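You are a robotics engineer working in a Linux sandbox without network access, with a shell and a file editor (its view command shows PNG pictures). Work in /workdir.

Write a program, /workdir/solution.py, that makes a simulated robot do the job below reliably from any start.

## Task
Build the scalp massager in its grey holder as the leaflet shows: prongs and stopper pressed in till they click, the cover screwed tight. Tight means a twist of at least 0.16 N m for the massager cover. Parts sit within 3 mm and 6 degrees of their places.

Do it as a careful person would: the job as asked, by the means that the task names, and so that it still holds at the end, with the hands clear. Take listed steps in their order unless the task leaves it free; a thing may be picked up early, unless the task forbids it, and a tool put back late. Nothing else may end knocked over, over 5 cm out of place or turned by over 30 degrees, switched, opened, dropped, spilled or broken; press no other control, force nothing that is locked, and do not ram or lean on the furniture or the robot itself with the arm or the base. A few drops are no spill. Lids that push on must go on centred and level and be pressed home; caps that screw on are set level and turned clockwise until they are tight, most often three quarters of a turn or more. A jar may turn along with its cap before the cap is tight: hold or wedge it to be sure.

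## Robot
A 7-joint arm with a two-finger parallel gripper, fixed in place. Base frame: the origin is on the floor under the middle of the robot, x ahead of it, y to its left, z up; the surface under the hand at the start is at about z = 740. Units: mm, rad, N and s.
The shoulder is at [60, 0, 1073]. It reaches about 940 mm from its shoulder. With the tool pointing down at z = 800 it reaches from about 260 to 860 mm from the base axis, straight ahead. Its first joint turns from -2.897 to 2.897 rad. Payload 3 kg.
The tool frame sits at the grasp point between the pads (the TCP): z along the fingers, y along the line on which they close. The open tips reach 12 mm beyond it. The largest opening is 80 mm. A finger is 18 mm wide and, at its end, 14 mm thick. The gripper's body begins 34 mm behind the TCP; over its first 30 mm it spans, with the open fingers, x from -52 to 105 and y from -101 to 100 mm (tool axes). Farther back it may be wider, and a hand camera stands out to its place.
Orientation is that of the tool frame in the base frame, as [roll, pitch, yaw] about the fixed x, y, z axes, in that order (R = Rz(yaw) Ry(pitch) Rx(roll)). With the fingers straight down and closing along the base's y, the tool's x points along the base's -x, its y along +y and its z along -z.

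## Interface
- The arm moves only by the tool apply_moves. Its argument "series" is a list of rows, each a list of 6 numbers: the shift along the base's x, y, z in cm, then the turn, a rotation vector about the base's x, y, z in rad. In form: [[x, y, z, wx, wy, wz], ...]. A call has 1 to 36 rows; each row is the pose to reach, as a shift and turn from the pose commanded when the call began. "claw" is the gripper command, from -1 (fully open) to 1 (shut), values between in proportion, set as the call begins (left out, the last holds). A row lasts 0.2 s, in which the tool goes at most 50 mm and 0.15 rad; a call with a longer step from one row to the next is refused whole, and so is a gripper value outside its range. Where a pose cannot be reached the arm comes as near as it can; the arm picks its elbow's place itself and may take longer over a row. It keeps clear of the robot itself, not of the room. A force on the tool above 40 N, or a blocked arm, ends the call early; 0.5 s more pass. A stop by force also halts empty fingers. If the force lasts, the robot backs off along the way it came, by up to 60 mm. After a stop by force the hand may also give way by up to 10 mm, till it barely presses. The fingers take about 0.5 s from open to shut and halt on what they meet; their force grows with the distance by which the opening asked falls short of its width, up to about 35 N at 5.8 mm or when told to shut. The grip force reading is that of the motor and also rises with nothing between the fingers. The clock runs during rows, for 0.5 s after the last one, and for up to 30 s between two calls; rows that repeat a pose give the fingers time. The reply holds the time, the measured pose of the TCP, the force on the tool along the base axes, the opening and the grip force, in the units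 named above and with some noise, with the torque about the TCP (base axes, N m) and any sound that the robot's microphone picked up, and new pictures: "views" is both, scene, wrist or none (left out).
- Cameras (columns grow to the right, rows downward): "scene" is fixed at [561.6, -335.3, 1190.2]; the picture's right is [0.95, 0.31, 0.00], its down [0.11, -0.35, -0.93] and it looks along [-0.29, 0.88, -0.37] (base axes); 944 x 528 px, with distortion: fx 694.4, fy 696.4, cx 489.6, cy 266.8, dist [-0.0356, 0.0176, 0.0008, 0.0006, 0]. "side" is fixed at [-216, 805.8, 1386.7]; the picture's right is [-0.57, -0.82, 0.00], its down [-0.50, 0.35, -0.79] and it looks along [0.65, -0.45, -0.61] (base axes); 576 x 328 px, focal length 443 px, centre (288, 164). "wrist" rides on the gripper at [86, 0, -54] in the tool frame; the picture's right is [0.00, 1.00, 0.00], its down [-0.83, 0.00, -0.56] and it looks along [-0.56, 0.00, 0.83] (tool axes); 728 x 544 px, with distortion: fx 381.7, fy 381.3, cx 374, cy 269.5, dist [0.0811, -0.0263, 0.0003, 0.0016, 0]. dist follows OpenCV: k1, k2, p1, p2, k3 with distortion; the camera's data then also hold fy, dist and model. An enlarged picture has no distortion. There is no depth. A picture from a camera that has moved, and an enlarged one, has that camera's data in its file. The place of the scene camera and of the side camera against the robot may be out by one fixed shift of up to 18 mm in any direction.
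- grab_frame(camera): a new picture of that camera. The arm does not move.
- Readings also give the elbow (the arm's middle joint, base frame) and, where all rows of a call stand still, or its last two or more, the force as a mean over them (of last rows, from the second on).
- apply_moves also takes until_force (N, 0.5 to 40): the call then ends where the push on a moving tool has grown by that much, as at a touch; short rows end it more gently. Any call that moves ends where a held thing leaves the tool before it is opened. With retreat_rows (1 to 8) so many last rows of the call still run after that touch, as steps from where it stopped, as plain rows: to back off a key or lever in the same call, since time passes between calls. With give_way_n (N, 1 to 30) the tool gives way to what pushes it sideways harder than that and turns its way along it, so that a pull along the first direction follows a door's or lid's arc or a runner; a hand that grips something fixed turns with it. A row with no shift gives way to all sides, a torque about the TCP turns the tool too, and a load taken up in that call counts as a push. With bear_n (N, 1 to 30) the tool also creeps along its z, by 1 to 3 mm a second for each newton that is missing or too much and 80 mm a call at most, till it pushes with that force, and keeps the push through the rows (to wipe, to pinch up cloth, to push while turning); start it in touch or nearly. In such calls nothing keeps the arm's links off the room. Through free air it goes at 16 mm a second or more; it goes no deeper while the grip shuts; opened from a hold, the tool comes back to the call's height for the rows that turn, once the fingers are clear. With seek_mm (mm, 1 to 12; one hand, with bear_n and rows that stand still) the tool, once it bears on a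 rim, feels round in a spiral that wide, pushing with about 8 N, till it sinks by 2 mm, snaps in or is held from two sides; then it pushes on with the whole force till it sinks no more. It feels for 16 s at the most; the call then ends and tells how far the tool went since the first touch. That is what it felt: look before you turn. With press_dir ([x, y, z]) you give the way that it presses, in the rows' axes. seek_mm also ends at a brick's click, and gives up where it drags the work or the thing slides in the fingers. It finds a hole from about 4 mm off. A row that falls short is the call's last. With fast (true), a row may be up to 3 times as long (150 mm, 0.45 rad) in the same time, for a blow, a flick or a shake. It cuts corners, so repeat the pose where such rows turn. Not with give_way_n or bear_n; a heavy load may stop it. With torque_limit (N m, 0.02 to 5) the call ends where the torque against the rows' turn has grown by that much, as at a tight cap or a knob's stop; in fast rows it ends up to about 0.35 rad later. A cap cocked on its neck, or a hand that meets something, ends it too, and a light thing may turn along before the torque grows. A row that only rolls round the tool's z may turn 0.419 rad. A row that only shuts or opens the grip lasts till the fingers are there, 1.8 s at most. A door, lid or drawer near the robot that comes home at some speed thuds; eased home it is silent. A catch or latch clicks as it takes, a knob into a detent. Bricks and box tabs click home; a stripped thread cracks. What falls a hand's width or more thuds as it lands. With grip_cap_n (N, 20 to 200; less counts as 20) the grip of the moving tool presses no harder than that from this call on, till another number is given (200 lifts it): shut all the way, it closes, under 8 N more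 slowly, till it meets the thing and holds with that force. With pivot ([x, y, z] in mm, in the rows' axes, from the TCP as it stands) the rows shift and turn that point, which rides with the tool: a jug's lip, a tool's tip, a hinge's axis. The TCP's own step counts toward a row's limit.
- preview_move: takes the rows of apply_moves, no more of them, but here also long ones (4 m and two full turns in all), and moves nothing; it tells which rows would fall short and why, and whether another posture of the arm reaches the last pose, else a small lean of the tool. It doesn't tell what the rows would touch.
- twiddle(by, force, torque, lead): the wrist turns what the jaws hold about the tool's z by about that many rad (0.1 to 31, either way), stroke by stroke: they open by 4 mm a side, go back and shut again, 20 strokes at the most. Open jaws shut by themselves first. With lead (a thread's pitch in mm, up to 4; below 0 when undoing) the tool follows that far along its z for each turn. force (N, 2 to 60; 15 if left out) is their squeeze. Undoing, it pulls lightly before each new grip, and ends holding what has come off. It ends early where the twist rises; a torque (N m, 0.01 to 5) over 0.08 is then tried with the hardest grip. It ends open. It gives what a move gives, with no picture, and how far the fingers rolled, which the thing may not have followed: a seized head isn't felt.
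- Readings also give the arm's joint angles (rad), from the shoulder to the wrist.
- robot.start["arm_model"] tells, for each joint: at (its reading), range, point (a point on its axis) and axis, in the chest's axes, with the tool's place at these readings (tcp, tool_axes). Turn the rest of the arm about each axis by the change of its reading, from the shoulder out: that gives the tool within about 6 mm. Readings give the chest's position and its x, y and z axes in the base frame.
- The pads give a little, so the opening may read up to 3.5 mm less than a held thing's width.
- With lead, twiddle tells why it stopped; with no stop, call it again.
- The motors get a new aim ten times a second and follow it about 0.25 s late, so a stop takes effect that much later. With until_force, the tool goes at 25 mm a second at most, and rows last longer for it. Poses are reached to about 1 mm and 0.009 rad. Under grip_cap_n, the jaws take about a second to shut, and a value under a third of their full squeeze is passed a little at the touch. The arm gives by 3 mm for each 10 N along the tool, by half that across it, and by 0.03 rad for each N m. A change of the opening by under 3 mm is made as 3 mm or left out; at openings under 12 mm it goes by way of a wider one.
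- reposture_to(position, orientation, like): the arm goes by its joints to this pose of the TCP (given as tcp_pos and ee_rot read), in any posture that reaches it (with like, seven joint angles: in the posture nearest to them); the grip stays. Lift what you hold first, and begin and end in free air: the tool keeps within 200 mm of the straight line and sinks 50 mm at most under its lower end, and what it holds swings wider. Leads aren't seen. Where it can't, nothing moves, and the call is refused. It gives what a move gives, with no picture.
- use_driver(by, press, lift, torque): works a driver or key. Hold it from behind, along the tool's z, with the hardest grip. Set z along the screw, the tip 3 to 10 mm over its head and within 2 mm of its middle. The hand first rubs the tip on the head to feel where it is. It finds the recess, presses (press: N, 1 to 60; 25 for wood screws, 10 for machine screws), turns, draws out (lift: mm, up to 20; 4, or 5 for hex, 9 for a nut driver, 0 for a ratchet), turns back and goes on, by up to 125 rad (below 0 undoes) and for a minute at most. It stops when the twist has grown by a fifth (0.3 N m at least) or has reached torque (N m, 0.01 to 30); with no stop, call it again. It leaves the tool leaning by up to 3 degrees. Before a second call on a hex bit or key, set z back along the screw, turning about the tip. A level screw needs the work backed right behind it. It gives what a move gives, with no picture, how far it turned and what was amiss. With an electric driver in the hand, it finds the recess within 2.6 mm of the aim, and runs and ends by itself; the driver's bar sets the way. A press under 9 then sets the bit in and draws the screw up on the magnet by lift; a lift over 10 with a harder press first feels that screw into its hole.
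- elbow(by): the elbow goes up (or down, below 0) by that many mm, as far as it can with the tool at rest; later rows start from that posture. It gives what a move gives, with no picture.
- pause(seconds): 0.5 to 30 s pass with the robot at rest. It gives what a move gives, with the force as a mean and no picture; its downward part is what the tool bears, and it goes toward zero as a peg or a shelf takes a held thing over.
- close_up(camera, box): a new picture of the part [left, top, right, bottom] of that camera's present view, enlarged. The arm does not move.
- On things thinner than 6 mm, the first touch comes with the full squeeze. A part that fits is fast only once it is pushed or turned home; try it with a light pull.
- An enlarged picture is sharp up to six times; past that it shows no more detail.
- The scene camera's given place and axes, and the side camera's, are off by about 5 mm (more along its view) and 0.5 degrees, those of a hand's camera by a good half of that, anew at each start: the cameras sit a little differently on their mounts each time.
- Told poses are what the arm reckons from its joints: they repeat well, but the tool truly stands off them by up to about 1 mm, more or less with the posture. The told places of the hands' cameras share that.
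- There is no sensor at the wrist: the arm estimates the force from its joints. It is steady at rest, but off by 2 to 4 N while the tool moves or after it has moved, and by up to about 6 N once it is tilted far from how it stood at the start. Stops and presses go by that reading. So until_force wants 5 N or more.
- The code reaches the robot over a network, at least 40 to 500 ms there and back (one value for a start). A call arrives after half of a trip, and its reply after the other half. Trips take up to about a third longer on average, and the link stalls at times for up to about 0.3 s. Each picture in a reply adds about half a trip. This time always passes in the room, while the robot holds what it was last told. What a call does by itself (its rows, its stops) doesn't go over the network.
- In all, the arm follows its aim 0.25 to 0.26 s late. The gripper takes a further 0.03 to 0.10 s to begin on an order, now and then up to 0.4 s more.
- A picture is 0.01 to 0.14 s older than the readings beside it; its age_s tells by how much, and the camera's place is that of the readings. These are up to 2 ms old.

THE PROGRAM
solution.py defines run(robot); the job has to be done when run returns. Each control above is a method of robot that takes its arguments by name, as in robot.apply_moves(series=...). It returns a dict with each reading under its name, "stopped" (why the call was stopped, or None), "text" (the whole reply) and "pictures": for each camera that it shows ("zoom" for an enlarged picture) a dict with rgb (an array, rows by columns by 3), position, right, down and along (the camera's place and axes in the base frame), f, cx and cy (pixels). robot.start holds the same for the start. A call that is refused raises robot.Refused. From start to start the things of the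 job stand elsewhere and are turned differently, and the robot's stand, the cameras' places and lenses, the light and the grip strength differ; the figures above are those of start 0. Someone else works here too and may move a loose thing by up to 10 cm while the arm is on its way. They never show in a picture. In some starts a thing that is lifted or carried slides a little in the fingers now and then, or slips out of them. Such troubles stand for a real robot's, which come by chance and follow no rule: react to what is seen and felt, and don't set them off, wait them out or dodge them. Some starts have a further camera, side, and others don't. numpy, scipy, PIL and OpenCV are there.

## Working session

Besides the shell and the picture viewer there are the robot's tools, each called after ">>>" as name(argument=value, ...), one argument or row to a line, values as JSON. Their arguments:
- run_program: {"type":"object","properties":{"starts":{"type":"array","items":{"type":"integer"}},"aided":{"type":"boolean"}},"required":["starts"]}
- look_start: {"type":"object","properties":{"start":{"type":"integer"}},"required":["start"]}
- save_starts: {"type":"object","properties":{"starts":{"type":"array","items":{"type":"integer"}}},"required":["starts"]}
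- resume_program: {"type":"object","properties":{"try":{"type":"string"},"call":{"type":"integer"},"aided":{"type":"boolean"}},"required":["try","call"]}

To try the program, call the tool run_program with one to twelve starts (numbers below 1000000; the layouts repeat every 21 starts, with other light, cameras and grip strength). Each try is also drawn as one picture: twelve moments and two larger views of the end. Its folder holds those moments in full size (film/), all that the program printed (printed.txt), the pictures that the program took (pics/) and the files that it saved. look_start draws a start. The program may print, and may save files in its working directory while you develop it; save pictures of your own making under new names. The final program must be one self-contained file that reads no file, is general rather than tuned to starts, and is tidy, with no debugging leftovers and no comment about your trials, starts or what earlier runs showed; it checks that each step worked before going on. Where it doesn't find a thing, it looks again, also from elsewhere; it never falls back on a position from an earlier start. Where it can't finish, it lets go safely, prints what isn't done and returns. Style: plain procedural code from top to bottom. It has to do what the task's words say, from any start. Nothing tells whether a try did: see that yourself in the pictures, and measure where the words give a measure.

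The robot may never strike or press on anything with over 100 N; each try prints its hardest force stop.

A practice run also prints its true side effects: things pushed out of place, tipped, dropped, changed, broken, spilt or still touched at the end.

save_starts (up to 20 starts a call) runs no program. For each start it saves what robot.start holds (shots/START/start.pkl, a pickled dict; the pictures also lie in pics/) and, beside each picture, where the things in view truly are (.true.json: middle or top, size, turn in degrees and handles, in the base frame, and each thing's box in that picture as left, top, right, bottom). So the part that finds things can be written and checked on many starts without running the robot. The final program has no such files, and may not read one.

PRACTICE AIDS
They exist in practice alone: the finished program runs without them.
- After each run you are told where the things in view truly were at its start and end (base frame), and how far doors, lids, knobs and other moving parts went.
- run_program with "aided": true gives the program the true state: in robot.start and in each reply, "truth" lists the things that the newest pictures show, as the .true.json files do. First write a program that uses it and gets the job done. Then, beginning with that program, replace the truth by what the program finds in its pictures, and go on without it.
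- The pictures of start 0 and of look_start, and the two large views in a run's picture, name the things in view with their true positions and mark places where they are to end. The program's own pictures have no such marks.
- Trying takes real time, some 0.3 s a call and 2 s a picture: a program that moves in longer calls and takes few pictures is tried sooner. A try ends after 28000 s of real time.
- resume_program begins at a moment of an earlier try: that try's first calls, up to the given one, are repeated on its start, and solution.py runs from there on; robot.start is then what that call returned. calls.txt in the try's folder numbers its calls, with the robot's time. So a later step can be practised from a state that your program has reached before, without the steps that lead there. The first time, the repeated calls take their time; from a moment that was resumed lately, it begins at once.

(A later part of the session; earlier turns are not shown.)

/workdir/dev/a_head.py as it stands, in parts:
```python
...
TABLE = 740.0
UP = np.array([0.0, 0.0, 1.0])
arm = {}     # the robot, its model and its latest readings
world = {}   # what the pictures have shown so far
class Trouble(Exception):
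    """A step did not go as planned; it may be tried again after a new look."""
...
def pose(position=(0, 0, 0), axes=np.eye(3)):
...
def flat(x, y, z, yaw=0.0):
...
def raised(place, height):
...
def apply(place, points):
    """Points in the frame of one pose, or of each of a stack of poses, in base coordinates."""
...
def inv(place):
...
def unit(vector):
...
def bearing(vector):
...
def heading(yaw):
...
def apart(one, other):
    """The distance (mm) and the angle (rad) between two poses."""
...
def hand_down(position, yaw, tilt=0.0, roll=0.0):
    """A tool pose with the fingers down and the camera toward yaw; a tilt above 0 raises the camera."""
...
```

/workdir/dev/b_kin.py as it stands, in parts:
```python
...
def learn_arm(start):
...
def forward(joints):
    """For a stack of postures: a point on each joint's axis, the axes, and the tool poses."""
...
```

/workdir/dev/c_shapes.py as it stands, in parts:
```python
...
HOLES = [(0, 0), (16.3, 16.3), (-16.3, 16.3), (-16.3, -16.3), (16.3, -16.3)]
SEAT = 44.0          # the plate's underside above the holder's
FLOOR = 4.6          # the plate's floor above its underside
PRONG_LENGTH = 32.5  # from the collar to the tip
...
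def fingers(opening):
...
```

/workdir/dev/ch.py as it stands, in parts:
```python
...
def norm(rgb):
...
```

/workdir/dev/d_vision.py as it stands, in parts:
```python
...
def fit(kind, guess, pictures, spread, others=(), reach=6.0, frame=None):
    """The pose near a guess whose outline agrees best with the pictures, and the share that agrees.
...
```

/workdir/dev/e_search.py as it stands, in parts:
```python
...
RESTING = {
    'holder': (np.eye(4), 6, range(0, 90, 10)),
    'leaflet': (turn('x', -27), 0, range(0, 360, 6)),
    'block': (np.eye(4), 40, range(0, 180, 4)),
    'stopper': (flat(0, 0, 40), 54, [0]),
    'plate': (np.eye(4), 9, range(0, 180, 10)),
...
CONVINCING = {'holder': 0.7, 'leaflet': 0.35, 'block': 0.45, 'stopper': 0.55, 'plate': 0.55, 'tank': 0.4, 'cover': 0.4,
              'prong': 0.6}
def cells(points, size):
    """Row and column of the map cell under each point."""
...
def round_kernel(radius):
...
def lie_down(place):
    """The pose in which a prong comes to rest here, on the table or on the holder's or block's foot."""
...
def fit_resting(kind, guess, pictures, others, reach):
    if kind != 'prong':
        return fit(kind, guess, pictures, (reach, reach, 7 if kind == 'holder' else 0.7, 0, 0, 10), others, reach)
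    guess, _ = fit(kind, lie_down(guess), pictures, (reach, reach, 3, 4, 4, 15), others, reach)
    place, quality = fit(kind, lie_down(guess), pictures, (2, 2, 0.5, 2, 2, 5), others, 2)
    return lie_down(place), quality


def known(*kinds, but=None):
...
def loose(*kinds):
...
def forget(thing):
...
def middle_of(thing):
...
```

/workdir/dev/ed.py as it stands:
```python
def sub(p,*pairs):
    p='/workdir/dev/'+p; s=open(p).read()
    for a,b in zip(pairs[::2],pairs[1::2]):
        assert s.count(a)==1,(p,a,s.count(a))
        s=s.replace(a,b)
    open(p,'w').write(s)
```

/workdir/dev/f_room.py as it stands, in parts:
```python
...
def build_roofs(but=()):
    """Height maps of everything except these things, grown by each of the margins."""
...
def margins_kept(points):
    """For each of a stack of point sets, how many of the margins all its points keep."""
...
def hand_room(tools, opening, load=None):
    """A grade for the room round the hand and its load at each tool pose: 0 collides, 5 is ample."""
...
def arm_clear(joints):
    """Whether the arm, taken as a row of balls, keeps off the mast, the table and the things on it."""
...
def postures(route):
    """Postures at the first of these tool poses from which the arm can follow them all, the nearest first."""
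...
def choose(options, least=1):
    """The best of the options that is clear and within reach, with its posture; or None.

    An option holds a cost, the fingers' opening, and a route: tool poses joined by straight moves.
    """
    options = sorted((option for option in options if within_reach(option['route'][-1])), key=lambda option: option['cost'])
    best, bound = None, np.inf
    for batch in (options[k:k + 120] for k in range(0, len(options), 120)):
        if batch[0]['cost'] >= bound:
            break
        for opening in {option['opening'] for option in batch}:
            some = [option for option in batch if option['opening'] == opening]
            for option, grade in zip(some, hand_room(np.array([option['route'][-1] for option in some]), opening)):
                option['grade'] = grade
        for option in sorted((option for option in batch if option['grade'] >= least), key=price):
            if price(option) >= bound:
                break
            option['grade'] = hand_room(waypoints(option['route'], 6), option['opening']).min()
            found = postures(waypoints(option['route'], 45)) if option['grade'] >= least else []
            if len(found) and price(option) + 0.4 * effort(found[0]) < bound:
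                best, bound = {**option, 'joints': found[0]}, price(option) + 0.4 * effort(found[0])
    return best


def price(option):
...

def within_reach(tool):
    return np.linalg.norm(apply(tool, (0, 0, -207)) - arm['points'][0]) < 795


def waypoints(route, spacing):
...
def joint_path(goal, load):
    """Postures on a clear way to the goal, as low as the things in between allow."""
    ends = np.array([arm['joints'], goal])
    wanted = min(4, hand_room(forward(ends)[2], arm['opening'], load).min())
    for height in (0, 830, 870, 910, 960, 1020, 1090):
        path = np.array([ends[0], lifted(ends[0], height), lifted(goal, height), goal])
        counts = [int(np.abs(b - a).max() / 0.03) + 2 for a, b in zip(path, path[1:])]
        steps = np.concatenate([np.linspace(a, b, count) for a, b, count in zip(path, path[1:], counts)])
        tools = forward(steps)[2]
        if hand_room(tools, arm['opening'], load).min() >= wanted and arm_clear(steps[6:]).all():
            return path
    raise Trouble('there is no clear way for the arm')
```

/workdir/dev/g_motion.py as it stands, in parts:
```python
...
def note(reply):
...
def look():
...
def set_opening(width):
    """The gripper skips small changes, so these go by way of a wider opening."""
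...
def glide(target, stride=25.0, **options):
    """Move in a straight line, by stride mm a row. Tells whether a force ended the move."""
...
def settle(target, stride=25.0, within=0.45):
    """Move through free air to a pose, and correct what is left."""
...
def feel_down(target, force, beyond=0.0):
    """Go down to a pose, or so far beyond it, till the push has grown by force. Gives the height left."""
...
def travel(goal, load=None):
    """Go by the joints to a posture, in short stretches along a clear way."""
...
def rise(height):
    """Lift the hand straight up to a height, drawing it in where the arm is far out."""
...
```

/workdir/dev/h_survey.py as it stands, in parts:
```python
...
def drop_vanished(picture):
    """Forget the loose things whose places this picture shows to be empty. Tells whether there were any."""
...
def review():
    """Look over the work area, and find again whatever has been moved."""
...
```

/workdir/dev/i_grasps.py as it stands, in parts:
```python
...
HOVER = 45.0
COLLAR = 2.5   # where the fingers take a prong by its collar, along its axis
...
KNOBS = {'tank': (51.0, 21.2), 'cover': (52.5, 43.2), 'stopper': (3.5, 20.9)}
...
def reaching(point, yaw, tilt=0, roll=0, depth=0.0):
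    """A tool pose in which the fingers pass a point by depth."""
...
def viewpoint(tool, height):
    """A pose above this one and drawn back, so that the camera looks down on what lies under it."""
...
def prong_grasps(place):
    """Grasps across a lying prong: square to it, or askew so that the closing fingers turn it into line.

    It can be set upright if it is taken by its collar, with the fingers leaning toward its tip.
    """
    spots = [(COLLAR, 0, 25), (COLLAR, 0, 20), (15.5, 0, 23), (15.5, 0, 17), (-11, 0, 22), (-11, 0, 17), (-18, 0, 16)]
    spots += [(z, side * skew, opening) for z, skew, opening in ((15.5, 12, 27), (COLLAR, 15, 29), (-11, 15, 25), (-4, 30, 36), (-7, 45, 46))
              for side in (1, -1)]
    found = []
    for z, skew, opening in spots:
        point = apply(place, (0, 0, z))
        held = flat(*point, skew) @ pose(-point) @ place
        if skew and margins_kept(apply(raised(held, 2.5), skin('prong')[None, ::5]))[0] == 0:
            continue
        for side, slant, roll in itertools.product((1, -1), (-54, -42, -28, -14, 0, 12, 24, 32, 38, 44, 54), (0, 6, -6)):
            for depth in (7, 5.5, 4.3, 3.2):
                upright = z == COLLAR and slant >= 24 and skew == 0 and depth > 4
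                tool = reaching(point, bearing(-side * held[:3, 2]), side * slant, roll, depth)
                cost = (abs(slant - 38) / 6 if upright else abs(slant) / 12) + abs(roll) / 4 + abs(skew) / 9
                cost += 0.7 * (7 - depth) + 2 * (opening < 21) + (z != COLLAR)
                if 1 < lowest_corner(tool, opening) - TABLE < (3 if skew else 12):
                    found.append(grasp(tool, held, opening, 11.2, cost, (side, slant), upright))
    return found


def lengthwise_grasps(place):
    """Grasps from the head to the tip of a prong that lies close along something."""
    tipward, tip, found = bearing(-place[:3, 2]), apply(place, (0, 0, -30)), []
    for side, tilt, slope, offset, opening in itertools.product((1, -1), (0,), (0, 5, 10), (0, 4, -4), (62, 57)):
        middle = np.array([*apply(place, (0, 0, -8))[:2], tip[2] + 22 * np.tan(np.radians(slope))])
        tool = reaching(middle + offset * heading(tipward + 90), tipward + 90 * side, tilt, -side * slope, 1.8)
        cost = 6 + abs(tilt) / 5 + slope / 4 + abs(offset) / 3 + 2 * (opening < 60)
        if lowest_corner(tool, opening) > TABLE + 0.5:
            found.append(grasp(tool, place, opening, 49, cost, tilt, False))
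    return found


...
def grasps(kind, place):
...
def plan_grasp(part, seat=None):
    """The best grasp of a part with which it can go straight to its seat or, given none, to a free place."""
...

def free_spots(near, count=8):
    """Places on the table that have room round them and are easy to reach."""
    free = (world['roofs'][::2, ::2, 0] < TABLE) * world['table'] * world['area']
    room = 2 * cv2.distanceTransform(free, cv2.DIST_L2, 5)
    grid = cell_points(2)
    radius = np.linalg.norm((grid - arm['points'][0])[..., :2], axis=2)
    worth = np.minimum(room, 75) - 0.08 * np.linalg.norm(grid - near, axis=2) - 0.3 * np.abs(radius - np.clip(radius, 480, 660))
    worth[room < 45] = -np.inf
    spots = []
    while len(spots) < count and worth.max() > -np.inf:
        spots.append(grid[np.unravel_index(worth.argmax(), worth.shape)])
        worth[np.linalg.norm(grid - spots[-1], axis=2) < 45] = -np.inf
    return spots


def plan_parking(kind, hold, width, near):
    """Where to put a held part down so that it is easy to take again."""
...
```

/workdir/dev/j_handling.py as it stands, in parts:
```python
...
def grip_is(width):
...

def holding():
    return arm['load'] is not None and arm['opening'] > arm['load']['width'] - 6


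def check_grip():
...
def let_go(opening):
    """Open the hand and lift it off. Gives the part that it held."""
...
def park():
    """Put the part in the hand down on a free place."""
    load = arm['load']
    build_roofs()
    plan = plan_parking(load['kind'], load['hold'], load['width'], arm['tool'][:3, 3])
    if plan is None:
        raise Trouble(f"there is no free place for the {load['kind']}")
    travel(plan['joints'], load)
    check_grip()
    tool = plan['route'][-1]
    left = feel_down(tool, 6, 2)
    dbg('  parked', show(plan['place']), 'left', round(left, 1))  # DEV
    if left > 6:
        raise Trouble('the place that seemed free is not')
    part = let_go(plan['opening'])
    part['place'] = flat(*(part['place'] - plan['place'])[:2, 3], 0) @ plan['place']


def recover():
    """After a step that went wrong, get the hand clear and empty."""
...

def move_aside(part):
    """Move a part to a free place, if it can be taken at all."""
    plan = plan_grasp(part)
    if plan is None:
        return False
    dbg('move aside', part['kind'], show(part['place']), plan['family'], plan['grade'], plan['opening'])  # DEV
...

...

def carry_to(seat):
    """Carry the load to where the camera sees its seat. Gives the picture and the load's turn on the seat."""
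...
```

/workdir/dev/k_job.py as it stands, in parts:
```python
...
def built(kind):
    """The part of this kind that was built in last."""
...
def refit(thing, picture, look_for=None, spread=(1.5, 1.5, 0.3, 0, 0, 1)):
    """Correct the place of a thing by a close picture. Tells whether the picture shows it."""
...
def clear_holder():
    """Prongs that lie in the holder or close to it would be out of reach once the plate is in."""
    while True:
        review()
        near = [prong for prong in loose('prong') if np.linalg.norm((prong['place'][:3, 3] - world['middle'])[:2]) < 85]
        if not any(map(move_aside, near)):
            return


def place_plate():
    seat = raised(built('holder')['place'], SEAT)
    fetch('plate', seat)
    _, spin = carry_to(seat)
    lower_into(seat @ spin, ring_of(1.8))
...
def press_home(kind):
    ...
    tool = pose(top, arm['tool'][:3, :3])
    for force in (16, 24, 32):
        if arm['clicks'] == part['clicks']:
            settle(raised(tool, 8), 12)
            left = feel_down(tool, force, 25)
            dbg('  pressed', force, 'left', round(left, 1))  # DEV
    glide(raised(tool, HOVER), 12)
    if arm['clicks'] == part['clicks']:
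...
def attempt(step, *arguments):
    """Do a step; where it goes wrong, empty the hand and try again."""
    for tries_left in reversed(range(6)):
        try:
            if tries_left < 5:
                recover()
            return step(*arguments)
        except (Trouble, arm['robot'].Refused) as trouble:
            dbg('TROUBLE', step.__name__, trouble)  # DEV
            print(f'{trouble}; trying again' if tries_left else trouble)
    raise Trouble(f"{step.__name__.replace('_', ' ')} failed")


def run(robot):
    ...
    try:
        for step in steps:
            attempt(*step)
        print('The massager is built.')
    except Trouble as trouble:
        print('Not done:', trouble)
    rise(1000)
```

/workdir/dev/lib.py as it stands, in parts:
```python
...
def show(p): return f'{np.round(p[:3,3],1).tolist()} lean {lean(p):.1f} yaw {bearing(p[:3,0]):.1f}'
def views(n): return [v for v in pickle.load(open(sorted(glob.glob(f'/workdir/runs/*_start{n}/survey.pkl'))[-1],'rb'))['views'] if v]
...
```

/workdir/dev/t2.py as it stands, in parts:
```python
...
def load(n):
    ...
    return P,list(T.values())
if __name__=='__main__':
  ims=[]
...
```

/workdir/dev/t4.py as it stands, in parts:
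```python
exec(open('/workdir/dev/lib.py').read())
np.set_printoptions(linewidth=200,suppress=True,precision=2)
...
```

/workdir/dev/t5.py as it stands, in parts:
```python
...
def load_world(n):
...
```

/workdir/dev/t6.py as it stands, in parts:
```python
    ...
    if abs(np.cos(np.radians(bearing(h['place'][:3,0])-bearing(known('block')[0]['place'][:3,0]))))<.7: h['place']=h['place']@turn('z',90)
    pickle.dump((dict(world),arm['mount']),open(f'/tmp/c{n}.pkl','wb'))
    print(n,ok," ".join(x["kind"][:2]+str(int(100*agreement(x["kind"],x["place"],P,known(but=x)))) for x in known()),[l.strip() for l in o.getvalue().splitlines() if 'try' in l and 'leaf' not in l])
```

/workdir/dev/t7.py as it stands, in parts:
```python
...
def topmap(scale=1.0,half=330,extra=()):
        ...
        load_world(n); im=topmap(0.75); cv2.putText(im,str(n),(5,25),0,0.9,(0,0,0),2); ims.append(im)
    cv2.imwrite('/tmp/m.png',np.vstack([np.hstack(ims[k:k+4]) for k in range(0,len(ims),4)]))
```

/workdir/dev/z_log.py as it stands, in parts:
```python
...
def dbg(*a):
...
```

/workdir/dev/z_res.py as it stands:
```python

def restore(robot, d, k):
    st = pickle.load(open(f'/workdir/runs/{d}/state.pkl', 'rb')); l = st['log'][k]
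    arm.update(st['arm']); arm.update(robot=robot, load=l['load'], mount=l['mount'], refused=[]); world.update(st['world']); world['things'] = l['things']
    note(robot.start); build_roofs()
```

```bash
cd /workdir/dev && cat > /tmp/q.py <<'E'
__name__='x'
exec(open('/workdir/dev/t5.py').read())
for v in views(1)[1:3]:
    for t in (v['truth'] if isinstance(v['truth'],list) else v['truth']['things']):
        if 'roller' in t['name']: print(t['centre'],t.get('tilt'))
load_world(1); h=known('holder')[0]['place']; print(show(h))
for p in known('prong'): print(show(p['place']), apply(inv(p['place']),h[:3,3]+[0,0,11]).round(1))
E
python3 /tmp/q.py
```

```text
[803.0, -23.0, 752.0] 83
[849.0, 48.0, 747.0] 79
[620.0, -98.0, 746.0] 83
[882.0, -126.0, 746.0] 83
[724.0, 8.0, 746.0] 83
[803.0, -23.0, 752.0] 83
[849.0, 48.0, 747.0] 79
[620.0, -98.0, 746.0] 83
[882.0, -126.0, 746.0] 83
[724.0, 8.0, 746.0] 83
[810.2, -30.6, 740.0] lean 0.0 yaw 90.0
[620.9, -90.9, 747.0] lean 83.1 yaw 80.8 [   6.8 -177.3   89.5]
[887.0, -120.1, 747.0] lean 83.1 yaw 51.7 [ -1.2 115.7  23. ]
[851.1, 39.1, 747.9] lean 80.8 yaw -78.8 [  6.6 -53.5  60.2]
[723.5, -0.7, 747.0] lean 83.1 yaw -90.0 [-0.4 86.8 30.2]
[798.7, -17.4, 751.9] lean 83.1 yaw 124.1 [ -1.2  -2.2 -17.4]
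```

```bash
cd /workdir/dev && python3 - <<'E'
exec(open('/workdir/dev/ed.py').read())
sub('f_room.py',
'''    wanted = min(4, hand_room(forward(ends)[2], arm['opening'], load).min())
    for height in (0, 830, 870, 910, 960, 1020, 1090):
''','''    first, last = hand_room(forward(ends)[2], arm['opening'], load)
    for ample, height in itertools.product((4, 2), (0, 830, 870, 910, 960, 1020, 1090)):
''',
'''        tools = forward(steps)[2]
        if hand_room(tools, arm['opening'], load).min() >= wanted and arm_clear(steps[6:]).all():
''','''        gain = np.arange(len(steps)) // (4 if ample == 4 else 8)
        wanted = np.minimum(ample, np.minimum(first + gain, last + gain[::-1]))
        if (hand_room(forward(steps)[2], arm['opening'], load) >= wanted).all() and arm_clear(steps)[gain > 1].all():
''',
'''    options = sorted((option for option in options if within_reach(option['route'][-1])), key=lambda option: option['cost'])
''','''    options = [{**option, 'cost': option['cost'] + 5 * times_failed(option['route'][-1])}
               for option in options if within_reach(option['route'][-1])]
    options.sort(key=lambda option: option['cost'])
''',
'''def within_reach(tool):''','''def times_failed(tool):
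    return sum(np.abs((tool - other) * (30, 30, 30, 1)).max() < 7 for other in arm['failed'])


def within_reach(tool):''')
sub('i_grasps.py',
'''    spots += [(z, side * skew, opening) for z, skew, opening in ((15.5, 12, 27), (COLLAR, 15, 29), (-11, 15, 25), (-4, 30, 36), (-7, 45, 46))
              for side in (1, -1)]
''','''    spots += [(z, side * skew, opening) for side in (1, -1)
              for z, skew, opening in ((15.5, 12, 27), (COLLAR, 15, 29), (-11, 15, 25))]
''',
'''    for side, tilt, slope, offset, opening in itertools.product((1, -1), (0,), (0, 5, 10), (0, 4, -4), (62, 57)):''',
'''    for side, slope, offset, opening in itertools.product((1, -1), (0, 5, 10), (0, 4, -4), (62, 57)):''',
"tipward + 90 * side, tilt, -side * slope, 1.8)","tipward + 90 * side, 0, -side * slope, 1.8)",
"cost = 6 + abs(tilt) / 5 + slope / 4","cost = 5 + slope / 3",
"49, cost, tilt, False))","49, cost, 'lengthwise', False))",
'''def free_spots(near, count=8):''','''def shoved(place, end, way, length):
    """Where a prong comes to lie whose end is pushed along a heading: it swings round like a trailer that is backed."""
    angle = (way - bearing(apply(place, (0, 0, -8)) - end) + 180) % 360 - 180
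    swing = 2 * np.degrees(np.arctan(np.tan(np.radians(angle) / 2) * np.exp(length / 37)))
    return flat(*(end + length * heading(way)), angle - swing) @ pose(-end) @ place, abs(swing)


def ease(place):
    """The grade of the room for the plainest grasps of a prong."""
    tools = [reaching(apply(place, (0, 0, z)), bearing(place[:3, 2]) + yaw, depth=5.5)
             for z in (COLLAR, 15.5, -11) for yaw in (0, 180)]
    return hand_room(np.array(tools), 23).max()


def worthwhile_shoves(place, end, way):
    """The lengths by which a prong's end can be pushed this way, each with its cost."""
    spine = [(0, 0, z) for z in range(-30, 17, 3)]
    inland = cv2.erode(world['table'] * world['area'], round_kernel(15))
    found = []
    for length in range(5, 105, 5):
        there, swing = shoved(place, end, way, length)
        if swing > 75 or margins_kept(apply(raised(there, -1.5), spine)[None])[0] == 0:
            break
        if length in (25, 45, 70, 100) and inland[cells(apply(there, spine), 2)].all():
            found.append((length, length / 30 + swing / 25 + 2.5 * (5 - ease(lie_down(there)))))
    return found


def plan_shove(prong):
    """The best way to push a prong out into the open by one of its ends, with the shut fingers."""
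    place, options = prong['place'], []
    build_roofs(but=[prong])
    for (z, drop, tilts), angle in itertools.product(((16.6, 4.5, (0, 15, -15, 30, -30)), (-31, 1.2, [0])), range(-40, 41, 10)):
        end = apply(place, (0, 0, z))
        way = bearing(-z * place[:3, 2]) + angle
        for (length, cost), yaw, tilt, aside in itertools.product(worthwhile_shoves(place, end, way), range(0, 360, 90), tilts, (0, 5, -5)):
            gap = 6 + abs(angle) / 10 + (0 if yaw % 180 else abs(tilt) / 5)
            point = end - (gap + (14 if yaw % 180 else 9)) * heading(way) + aside * heading(way + 90)
            start = hand_down(point + UP * (9 * abs(np.sin(np.radians(tilt))) - drop), way + yaw, tilt) @ pose((0, 0, -12))
            options.append({'route': [raised(start, HOVER), start, pose((gap + length) * heading(way)) @ start], 'opening': 0,
                            'cost': cost + abs(tilt) / 10 + abs(aside) / 4 + (z < 0), 'by tip': z < 0})
    return choose(options)


def free_spots(near, count=8):''')
E
sed -n '/^def line_up/,/^def holding/p' j_handling.py | head -5; grep -n "refused" *.py | cut -c1-140
```

```text
def line_up(part, plan):
    """Bring the open hand over a part, and correct the planned grasp by a close look."""
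    kind = part['kind']
    set_opening(plan['opening'])
    build_roofs()
f_room.py:74:    for refused in arm['refused']:
f_room.py:75:        good &= np.abs(joints - refused).max(1) > 0.25
g_motion.py:82:    arm['refused'].append(goal)
k_job.py:172:    arm.update(robot=robot, clicks=0, mount=np.eye(4), gain=1.0, load=None, refused=[])
lib.py:5:arm['mount']=np.eye(4); DEBUG=False; arm['refused']=[]; dbg=print
z_res.py:4:    arm.update(st['arm']); arm.update(robot=robot, load=l['load'], mount=l['mount'], refused=[]); world.update(st['world']); worl
```

```bash
cd /workdir/dev && python3 - <<'E'
exec(open('/workdir/dev/ed.py').read())
s=open('j_handling.py').read()
a=s.index('def line_up('); b=s.index('def holding(')
s=s[:a]+'''def look_closely(part, plan):
    """Bring the hand to where a plan begins, and correct the place of the part by a picture from there."""
    kind = part['kind']
    set_opening(plan['opening'])
    build_roofs()
    travel(plan['joints'])
    picture = look()
    guesses = [part['place']]
    if kind == 'prong':
        guesses.append(flat(*middle_of(part), 180) @ pose(-middle_of(part)) @ part['place'])
    place, quality = max((fit_resting(kind, guess, [picture], known(but=part), 6) for guess in guesses), key=second)
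    dbg('  hover', kind, show(part['place']), '->', show(place), round(quality, 2))  # DEV
    if quality < CONVINCING[kind]:
        forget(part)
        raise Trouble(f'the {kind} is no longer where it was')
    part['place'] = place
    if drop_vanished(picture):
        raise Trouble(f'something near the {kind} has moved')
    return picture


def line_up(part, plan):
    """The planned route to a part, corrected by a close look."""
    before = part['place']
    look_closely(part, plan)
    distance, angle = apart(part['place'], before)
    route = [part['place'] @ inv(before) @ tool for tool in plan['route']]
    build_roofs(but=[part])
    if distance > 10 or angle > 0.3 or hand_room(waypoints(route, 6), plan['opening']).min() == 0:
        raise Trouble(f"the way to the {part['kind']} is not as planned")
    return route


def reach_down(over, tool, to_ground=False):
    """Go down to a pose beside or round a part, or a little farther till the fingers are on the ground."""
    settle(over, within=2)
    settle(raised(tool, 26), 8)
    left = feel_down(tool, 7, 2.5 * to_ground)
    dbg('  reached, left', round(left, 1), 'off', np.round(apply(inv(tool), arm['tool'][:3, 3]), 1))  # DEV
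    if left > 2.5:
        arm['failed'].append(tool)
        raise Trouble('the fingers met something on their way down')


def take(part, plan, route=None):
    """Grasp a part, see how it sits in the hand, and lift it."""
    kind = part['kind']
    *_, over, tool = route or line_up(part, plan)
    reach_down(over, tool, plan['family'] == 'lengthwise')
    set_opening(0)
    dbg('  grip', arm['opening'])  # DEV
    forget(part)
    if not grip_is(plan['width']):
        arm['failed'].append(tool)
        set_opening(plan['opening'])
        glide(over, 8)
        raise Trouble(f'the {kind} is not between the fingers')
    place = tool @ plan['hold']
    if kind in KNOBS:
        place = arm['tool'] @ pose((0, -apply(inv(arm['tool']), place[:3, 3])[1], 0)) @ inv(arm['tool']) @ place
    else:
        place, quality = fit(kind, place, [look()], (1.5, 1.5, 0.1, 0, 0, 3), known(), 3)
        dbg('  held', show(tool @ plan['hold']), '->', show(place), round(quality, 2))  # DEV
    arm['load'] = {'kind': kind, 'hold': inv(arm['tool']) @ place, 'width': arm['opening']}
    glide(over, 8)
    check_grip()


'''+s[b:]
a=s.index('def move_aside('); b=s.index('def carry_to(')
s=s[:a]+'''def shove(prong, plan):
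    over, start, end = line_up(prong, plan)
    reach_down(over, start, plan['by tip'])
    way = (end - start)[:3, 3]
    forget(prong)
    arm['failed'].append(end)
    glide(pose(way + 0.8 * UP * plan['by tip']) @ arm['tool'], 3, until_force=8)
    glide(pose(2 * UP - 3 * unit(way)) @ arm['tool'])
    glide(raised(arm['tool'], HOVER), 10)


def cheapest(parts, planner):
    """Of several parts the one for which the planner has the best plan, and that plan; or None."""
    plans = [(part, planner(part)) for part in parts]
    return min((pair for pair in plans if pair[1]), key=lambda pair: price(pair[1]), default=None)


def loosen(parts):
    """Get one of these parts into the open, or else make room round them. Tells whether anything could be done."""
    lift = cheapest(parts, plan_grasp)
    if lift is None or price(lift[1]) > 9:
        push = cheapest([part for part in parts if part['kind'] == 'prong'], plan_shove)
        if push and price(push[1]) < (price(lift[1]) + 2 if lift else 22):
            dbg('shove', show(push[0]['place']), push[1]['by tip'], push[1]['grade'], round(push[1]['cost'], 1), (push[1]['route'][2] - push[1]['route'][1])[:3, 3].round())  # DEV
            shove(*push)
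            return True
    if lift is None:
        lift = cheapest([thing for thing in loose('tank', 'cover', 'plate', 'prong') if crowds(thing, parts)], plan_grasp)
    if lift:
        dbg('move aside', lift[0]['kind'], show(lift[0]['place']), lift[1]['family'], lift[1]['grade'], lift[1]['opening'], round(price(lift[1]), 1))  # DEV
        take(*lift)
        park()
    return bool(lift)


def crowds(thing, parts):
    return any(0 < np.linalg.norm((middle_of(thing) - middle_of(part))[:2]) < 115 for part in parts)


def fetch(kind, seat):
    """Take a loose part of this kind in such a way that it can go to its seat."""
    for _ in range(8):
        review()
        best = cheapest(loose(kind), lambda part: plan_grasp(part, seat))
        if best:
            dbg('fetch', kind, show(best[0]['place']), best[1]['family'], best[1]['grade'], best[1]['opening'])  # DEV
            return take(*best)
        if not loosen(loose(kind)):
            break
    raise Trouble(f'the {kind} cannot be taken where it lies')


def plan_into_bore(prong):
    """The fingers fit into the holder's bore only in its very middle, and barely open."""
    middle = apply(built('holder')['place'], (0, 0, 6.5))
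    tools = [reaching(middle, bearing(prong['place'][:3, 2]) + yaw) for yaw in (0, 180)]
    build_roofs(but=[prong, built('holder')])
    plan = choose([{'route': [viewpoint(tool, 75), raised(tool, 75), tool], 'opening': 16, 'cost': 0} for tool in tools])
    if plan is None:
        raise Trouble('the hand cannot get into the holder')
    return plan


def roll_to_middle(prong, tool, over):
    """Roll a prong in the bore toward its middle under the shut fingertips; it goes half as far as they do."""
    along, aside, _ = apply(inv(tool), prong['place'][:3, 3])
    x = along - np.clip(along, -6, 6)
    limit = np.sqrt(34.5 ** 2 - (abs(x) + 9.5) ** 2) - 22
    start = np.clip(1.6 * aside, -limit, limit)
    stroke = min(2.4 * abs(aside), limit + abs(start), 2 * (13 + abs(start) - abs(aside)))
    top = raised(tool @ pose((x, start, 0)), 12.6)
    set_opening(0)
    reach_down(raised(top, 55), top, True)
    glide(raised(arm['tool'] @ pose((0, -np.sign(aside) * stroke, 0)), -1.2), 2, until_force=12)
    glide(over if False else raised(arm['tool'], 55), 8)
    prong['place'] = pose(-np.sign(aside) * stroke / 2 * tool[:3, 1]) @ prong['place']


def fish_out(prong):
    """Take a prong out of the holder's bore."""
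    holder = built('holder')
    for _ in range(10):
        plan = plan_into_bore(prong)
        picture = look_closely(prong, plan)
        refit(holder, picture, spread=(1, 1, 0, 0, 0, 0))
        plan = plan_into_bore(prong)
        _, over, tool = plan['route']
        _, aside, along = apply(inv(prong['place']), tool[:3, 3])
        width = 14.2 if along > -9.5 else 9.6
        dbg('  bore', round(aside, 1), round(along, 1))  # DEV
        if abs(aside) + width / 2 < 8.5:
            hold = inv(tool) @ pose(aside * prong['place'][:3, 1]) @ prong['place']
            take(prong, {**plan, 'hold': hold, 'width': 11.2, 'family': 'bore'}, plan['route'])
            return park()
        roll_to_middle(prong, tool, over)
    raise Trouble('the prong in the holder cannot be got to its middle')


'''+s[b:]
s=s.replace("over if False else ","").replace("def roll_to_middle(prong, tool, over):","def roll_to_middle(prong, tool):").replace("roll_to_middle(prong, tool, over)","roll_to_middle(prong, tool)").replace("        _, over, tool = plan['route']\n","        tool = plan['route'][-1]\n")
open('j_handling.py','w').write(s)
sub('k_job.py',
'''    """Prongs that lie in the holder or close to it would be out of reach once the plate is in."""
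    while True:
        review()
        near = [prong for prong in loose('prong') if np.linalg.norm((prong['place'][:3, 3] - world['middle'])[:2]) < 85]
        if not any(map(move_aside, near)):
            return
''','''    """Prongs that lie in the holder or close to it would be out of reach once the plate is in."""
    for _ in range(12):
        review()
        if prongs_near_holder(30):
            fish_out(prongs_near_holder(30)[0])
        elif not prongs_near_holder(85) or not loosen(prongs_near_holder(85)):
            return


def prongs_near_holder(radius):
    return [prong for prong in loose('prong') if np.linalg.norm((middle_of(prong) - world['middle'])[:2]) < radius]
''',
'''    for force in (16, 24, 32):
        if arm['clicks'] == part['clicks']:
            settle(raised(tool, 8), 12)
            left = feel_down(tool, force, 25)
            dbg('  pressed', force, 'left', round(left, 1))  # DEV
''','''    for force in (22, 28, 33):
        if arm['clicks'] == part['clicks']:
            settle(raised(tool, 7), 12)
            glide(raised(tool, -18), 1, until_force=force)
            dbg('  pressed', force, 'left', round(arm['tool'][2, 3] - tool[2, 3], 1))  # DEV
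''',
'''    for tries_left in reversed(range(6)):
        try:
            if tries_left < 5:
                recover()
            return step(*arguments)
        except (Trouble, arm['robot'].Refused) as trouble:
            dbg('TROUBLE', step.__name__, trouble)  # DEV
            print(f'{trouble}; trying again' if tries_left else trouble)
    raise Trouble(f"{step.__name__.replace('_', ' ')} failed")
''','''    for number in range(8):
        try:
            if number:
                recover()
            step(*arguments)
            return True
        except (Trouble, arm['robot'].Refused) as trouble:
            dbg('TROUBLE', step.__name__, trouble)  # DEV
            print(f"{step.__name__.replace('_', ' ')}: {trouble}")
    return False


def withdraw():
    """Leave the hand empty and clear of everything."""
    if holding():
        glide(raised(arm['tool'], TABLE - arm['tool'][2, 3]), 4, until_force=6)
        let_go(arm['opening'] + 12)
    rise(1000)
''',
"load=None, refused=[])","load=None, refused=[], failed=[])",
'''    try:
        for step in steps:
            attempt(*step)
        print('The massager is built.')
    except Trouble as trouble:
        print('Not done:', trouble)
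    rise(1000)
''','''    while steps and attempt(*steps[0]):
        steps.pop(0)
    if holding():
        attempt(park)
    attempt(withdraw)
    left = ', '.join(step.__name__.replace('_', ' ') for step, *_ in steps)
    print(f'Not done: {left}.' if steps else 'The massager is built.')
''')
sub('e_search.py',"(reach, reach, 7 if kind == 'holder' else 0.7, 0, 0, 10), others","(reach, reach, 7 if kind == 'holder' else 0.7, 0, 0, 10 * (len(RESTING[kind][2]) > 1)), others")
sub('lib.py',"arm['refused']=[];","arm['refused']=[]; arm['failed']=[];")
sub('z_res.py',"refused=[])","refused=[], failed=[])")
E
cat > t5.py <<'E'
exec(open('/workdir/dev/lib.py').read())
np.set_printoptions(linewidth=200,suppress=True,precision=2)
def load_world(n):
    st=pickle.load(open(f'/workdir/shots/{n}/start.pkl','rb')); learn_arm(st); arm['clicks']=0; note(st)
    w,m=pickle.load(open(f'/tmp/c{n}.pkl','rb')); world.clear(); world.update(w); arm['mount']=m
    for p in known('prong'): p['place']=lie_down(p['place'])
    if not known('leaflet'): world['clutter']=np.minimum(world['clutter'],TABLE+85)*0
    arm['joints']=postures([hand_down((*world['middle'][:2]*0.9,1000),bearing(world['middle'])+180)])[0]; arm['tool']=forward(arm['joints'][None])[2][0]
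def short(b): return f"[{str(b.get('family','')).replace(' ','')} g{b['grade']} c{b['cost']:.0f} o{b['opening']}]"
def simulate():
    out=[]; G=globals(); st={}
    def take(part,plan,route=None): st.update(part=part,plan=plan); forget(part); out.append(part['kind'][:2]+(short(plan) if price(plan)>5 else ''))
    def park():
        p,b=st['part'],st['plan']; build_roofs(); k=plan_parking(p['kind'],b['hold'],b['width'],p['place'][:3,3]); p['place']=k['place']; world['things'].append(p); out[-1]='mv-'+out[-1]
    def shove(p,b):
        end=apply(p['place'],(0,0,-31 if b['by tip'] else 16.6)); w=(b['route'][2]-b['route'][1])[:3,3]; L=np.linalg.norm(w)-7
        p['place']=lie_down(shoved(p['place'],end,bearing(w),L)[0]); out.append(f"SHOVE{'t' if b['by tip'] else 'h'}{L:.0f}"+short(b))
    def fish_out(p): plan_into_bore(p); forget(p); build_roofs(); p['place']=lie_down(flat(*free_spots(world['middle'])[0])@RESTING['prong'][0]); world['things'].append(p); out.append('bore')
    G.update(take=take,park=park,shove=shove,fish_out=fish_out,review=lambda:None,dbg=lambda *a:0)
    pl=raised(known('holder')[0]['place'],SEAT); clear_holder(); out.append('|')
    jobs=[('plate',pl,pl)]+[('prong',pl@pose((*h,FLOOR+PRONG_LENGTH-9)),pl@pose((*h,FLOOR))) for h in HOLES]+[('tank',raised(pl,5),raised(pl,5)),('cover',raised(pl,11.5),raised(pl,5)),('stopper',raised(pl,78),raised(pl,78))]
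    for kind,seat,final in jobs:
        if not loose(kind): continue
        try: fetch(kind,seat); st['part'].update(place=final,set=True); world['things'].append(st['part'])
        except Trouble: out.append(f'STUCK {[p["place"][:3,3].round().tolist() for p in loose(kind)]}'); [p.update(set=True,place=final) for p in loose(kind)]
    return ' '.join(out)
if __name__=='__main__':
  for n in map(int,sys.argv[1:]):
    load_world(n); t0=time.time(); o=simulate(); print(n,round(time.time()-t0),o,flush=True)
E
(python3 t5.py 0 1 4 5 6 8 9 19 > /tmp/a.txt 2>&1 & python3 t5.py 12 13 14 15 16 17 18  > /tmp/b.txt 2>&1; wait); cat /tmp/a.txt /tmp/b.txt
```

```text
0 21 SHOVEh45[ g2 c9 o0] | pl pr pr[(1,24) g3 c3 o25] pr[(1,24) g2 c3 o25] mv-pr[(-1,-14) g2 c3 o23] pr mv-pr[(-1,-28) g2 c5 o29] pr ta co st
1 23 bore mv-pr[(-1,-14) g4 c4 o22] | pl pr pr mv-pr[lengthwise g3 c6 o62] pr mv-pr[lengthwise g2 c6 o62] pr STUCK [[887.0, -120.0, 747.0]] ta co st
4 29 | pl pr[(1,24) g3 c3 o25] mv-pr pr mv-pr[(-1,0) g4 c5 o25] pr mv-pr[(1,-14) g3 c4 o29] pr mv-pr[(-1,12) g3 c7 o17] pr ta co st
5 34 SHOVEh69[ g2 c4 o0] | pl pr[(1,24) g2 c3 o25] mv-pr pr mv-pr pr mv-pr[lengthwise g4 c5 o62] pr SHOVEh26[ g2 c15 o0] mv-pr[(-1,-14) g2 c5 o25] pr ta co st
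6 37 | pl mv-pr pr mv-pr pr mv-pr[(1,-14) g3 c4 o27] pr mv-pr[lengthwise g2 c5 o62] pr SHOVEt26[ g2 c17 o0] STUCK [[398.0, 362.0, 750.0]] ta co st
8 32 SHOVEh25[ g2 c17 o0] | pl pr mv-pr pr mv-pr[(-1,-14) g2 c4 o25] pr mv-pr[(-1,-28) g1 c7 o17] pr SHOVEh25[ g4 c16 o0] SHOVEh27[ g4 c17 o0] mv-pr[(1,0) g2 c2 o27] pr ta co st
9 33 | pl pr mv-pr pr mv-pr[(1,-14) g3 c4 o27] pr mv-pr[lengthwise g2 c5 o62] pr SHOVEh24[ g2 c15 o0] SHOVEt25[ g1 c15 o0] mv-pr[lengthwise g1 c6 o62] pr ta co st
19 26 | pl pr mv-pr pr mv-pr pr SHOVEh27[ g3 c7 o0] mv-pr pr mv-pr[(1,32) g3 c8 o29] pr ta co st
12 19 mv-pr | pl pr pr[(1,24) g3 c3 o25] pr[(-1,24) g3 c3 o25] mv-pr pr STUCK [[617.0, 580.0, 747.0]] ta co st
13 28 mv-pr[(-1,0) g2 c5 o23] | pl pr pr mv-pr[(1,12) g2 c3 o23] pr mv-pr[lengthwise g2 c5 o62] pr mv-pr[lengthwise g2 c5 o62] pr ta co st
14 23 | pl pr pr mv-pr[(-1,-14) g3 c4 o29] pr mv-pr[(-1,-14) g4 c6 o25] pr mv-pr[(-1,-28) g2 c5 o27] pr ta co st
15 23 mv-pr[(-1,0) g1 c4 o23] | pl pr pr SHOVEh70[ g2 c7 o0] mv-pr pr mv-pr[lengthwise g3 c5 o62] pr ta[-42 g5 c6 o43] co st
16 28 | pl pr mv-pr pr mv-pr pr mv-pr pr mv-pr[(-1,-28) g2 c5 o22] pr ta co st
17 66 | pl mv-pr pr mv-pr pr mv-pr[(1,32) g2 c8 o29] pr SHOVEh28[ g3 c14 o0] mv-pr pr mv-co mv-co mv-co mv-co mv-co mv-co mv-co mv-co STUCK [[556.0, 303.0, 747.0]] ta co st
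18 21 | pl pr mv-pr pr mv-co pr[(1,24) g2 c4 o25] STUCK [[315.0, 472.0, 747.0]] ta co st
```

```bash
cd /workdir/dev && cat > t8.py <<'E'
__name__='x'
exec(open('/workdir/dev/t7.py').read())
ims=[]
for n,xy in ((1,(887,-120)),(6,(376,367)),(12,(617,580)),(17,(556,303)),(18,(315,472)),(9,(782,-64))):
    load_world(n); p=min(loose('prong'),key=lambda p:np.linalg.norm(p['place'][:2,3]-xy)); m=world['middle']; build_roofs(but=[p])
    O=grasps('prong',p['place']); R=[o for o in O if within_reach(o['route'][-1])]
    g=np.array([hand_room(o['route'][-1][None],o['opening'])[0] for o in R]); print(n,show(p['place']),bearing(p['place'][:3,2]),len(O),len(R),np.bincount(g,minlength=6),'radius',np.hypot(*(p['place'][:2,3]-(60,0))).round())
    tb=world['table']; world['middle']=p['place'][:3,3].copy(); world['table']=tb*0
    im=topmap(2.0,120,extra=[(np.linspace(p['place'][:3,3],arm['points'][0],2000),(0,0,255))]); world['middle']=m; cv2.putText(im,str(n),(5,25),0,0.9,(0,0,0),2); ims.append(im)
cv2.imwrite('/tmp/m.png',np.vstack([np.hstack(ims[k:k+3]) for k in range(0,len(ims),3)]))
E
python3 t8.py
```

```text
1 [887.0, -120.1, 747.0] lean 83.1 yaw 51.7 51.746950868683385 1202 158 [158   0   0   0   0   0] radius 836.0
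6 [376.2, 366.8, 747.0] lean 83.1 yaw -8.7 -8.717117437818606 1204 1204 [1204    0    0    0    0    0] radius 484.0
12 [616.7, 579.6, 747.0] lean 83.1 yaw -161.0 -161.01629641006124 1202 668 [668   0   0   0   0   0] radius 804.0
17 [555.6, 302.8, 747.0] lean 83.1 yaw 118.6 118.5707258900767 970 970 [970   0   0   0   0   0] radius 581.0
18 [314.5, 472.1, 747.0] lean 83.1 yaw -143.3 -143.3455060091649 970 970 [970   0   0   0   0   0] radius 536.0
9 [782.0, -64.3, 747.0] lean 83.1 yaw 1.7 1.6539098973142117 1202 660 [648   0   6   6   0   0] radius 725.0
```

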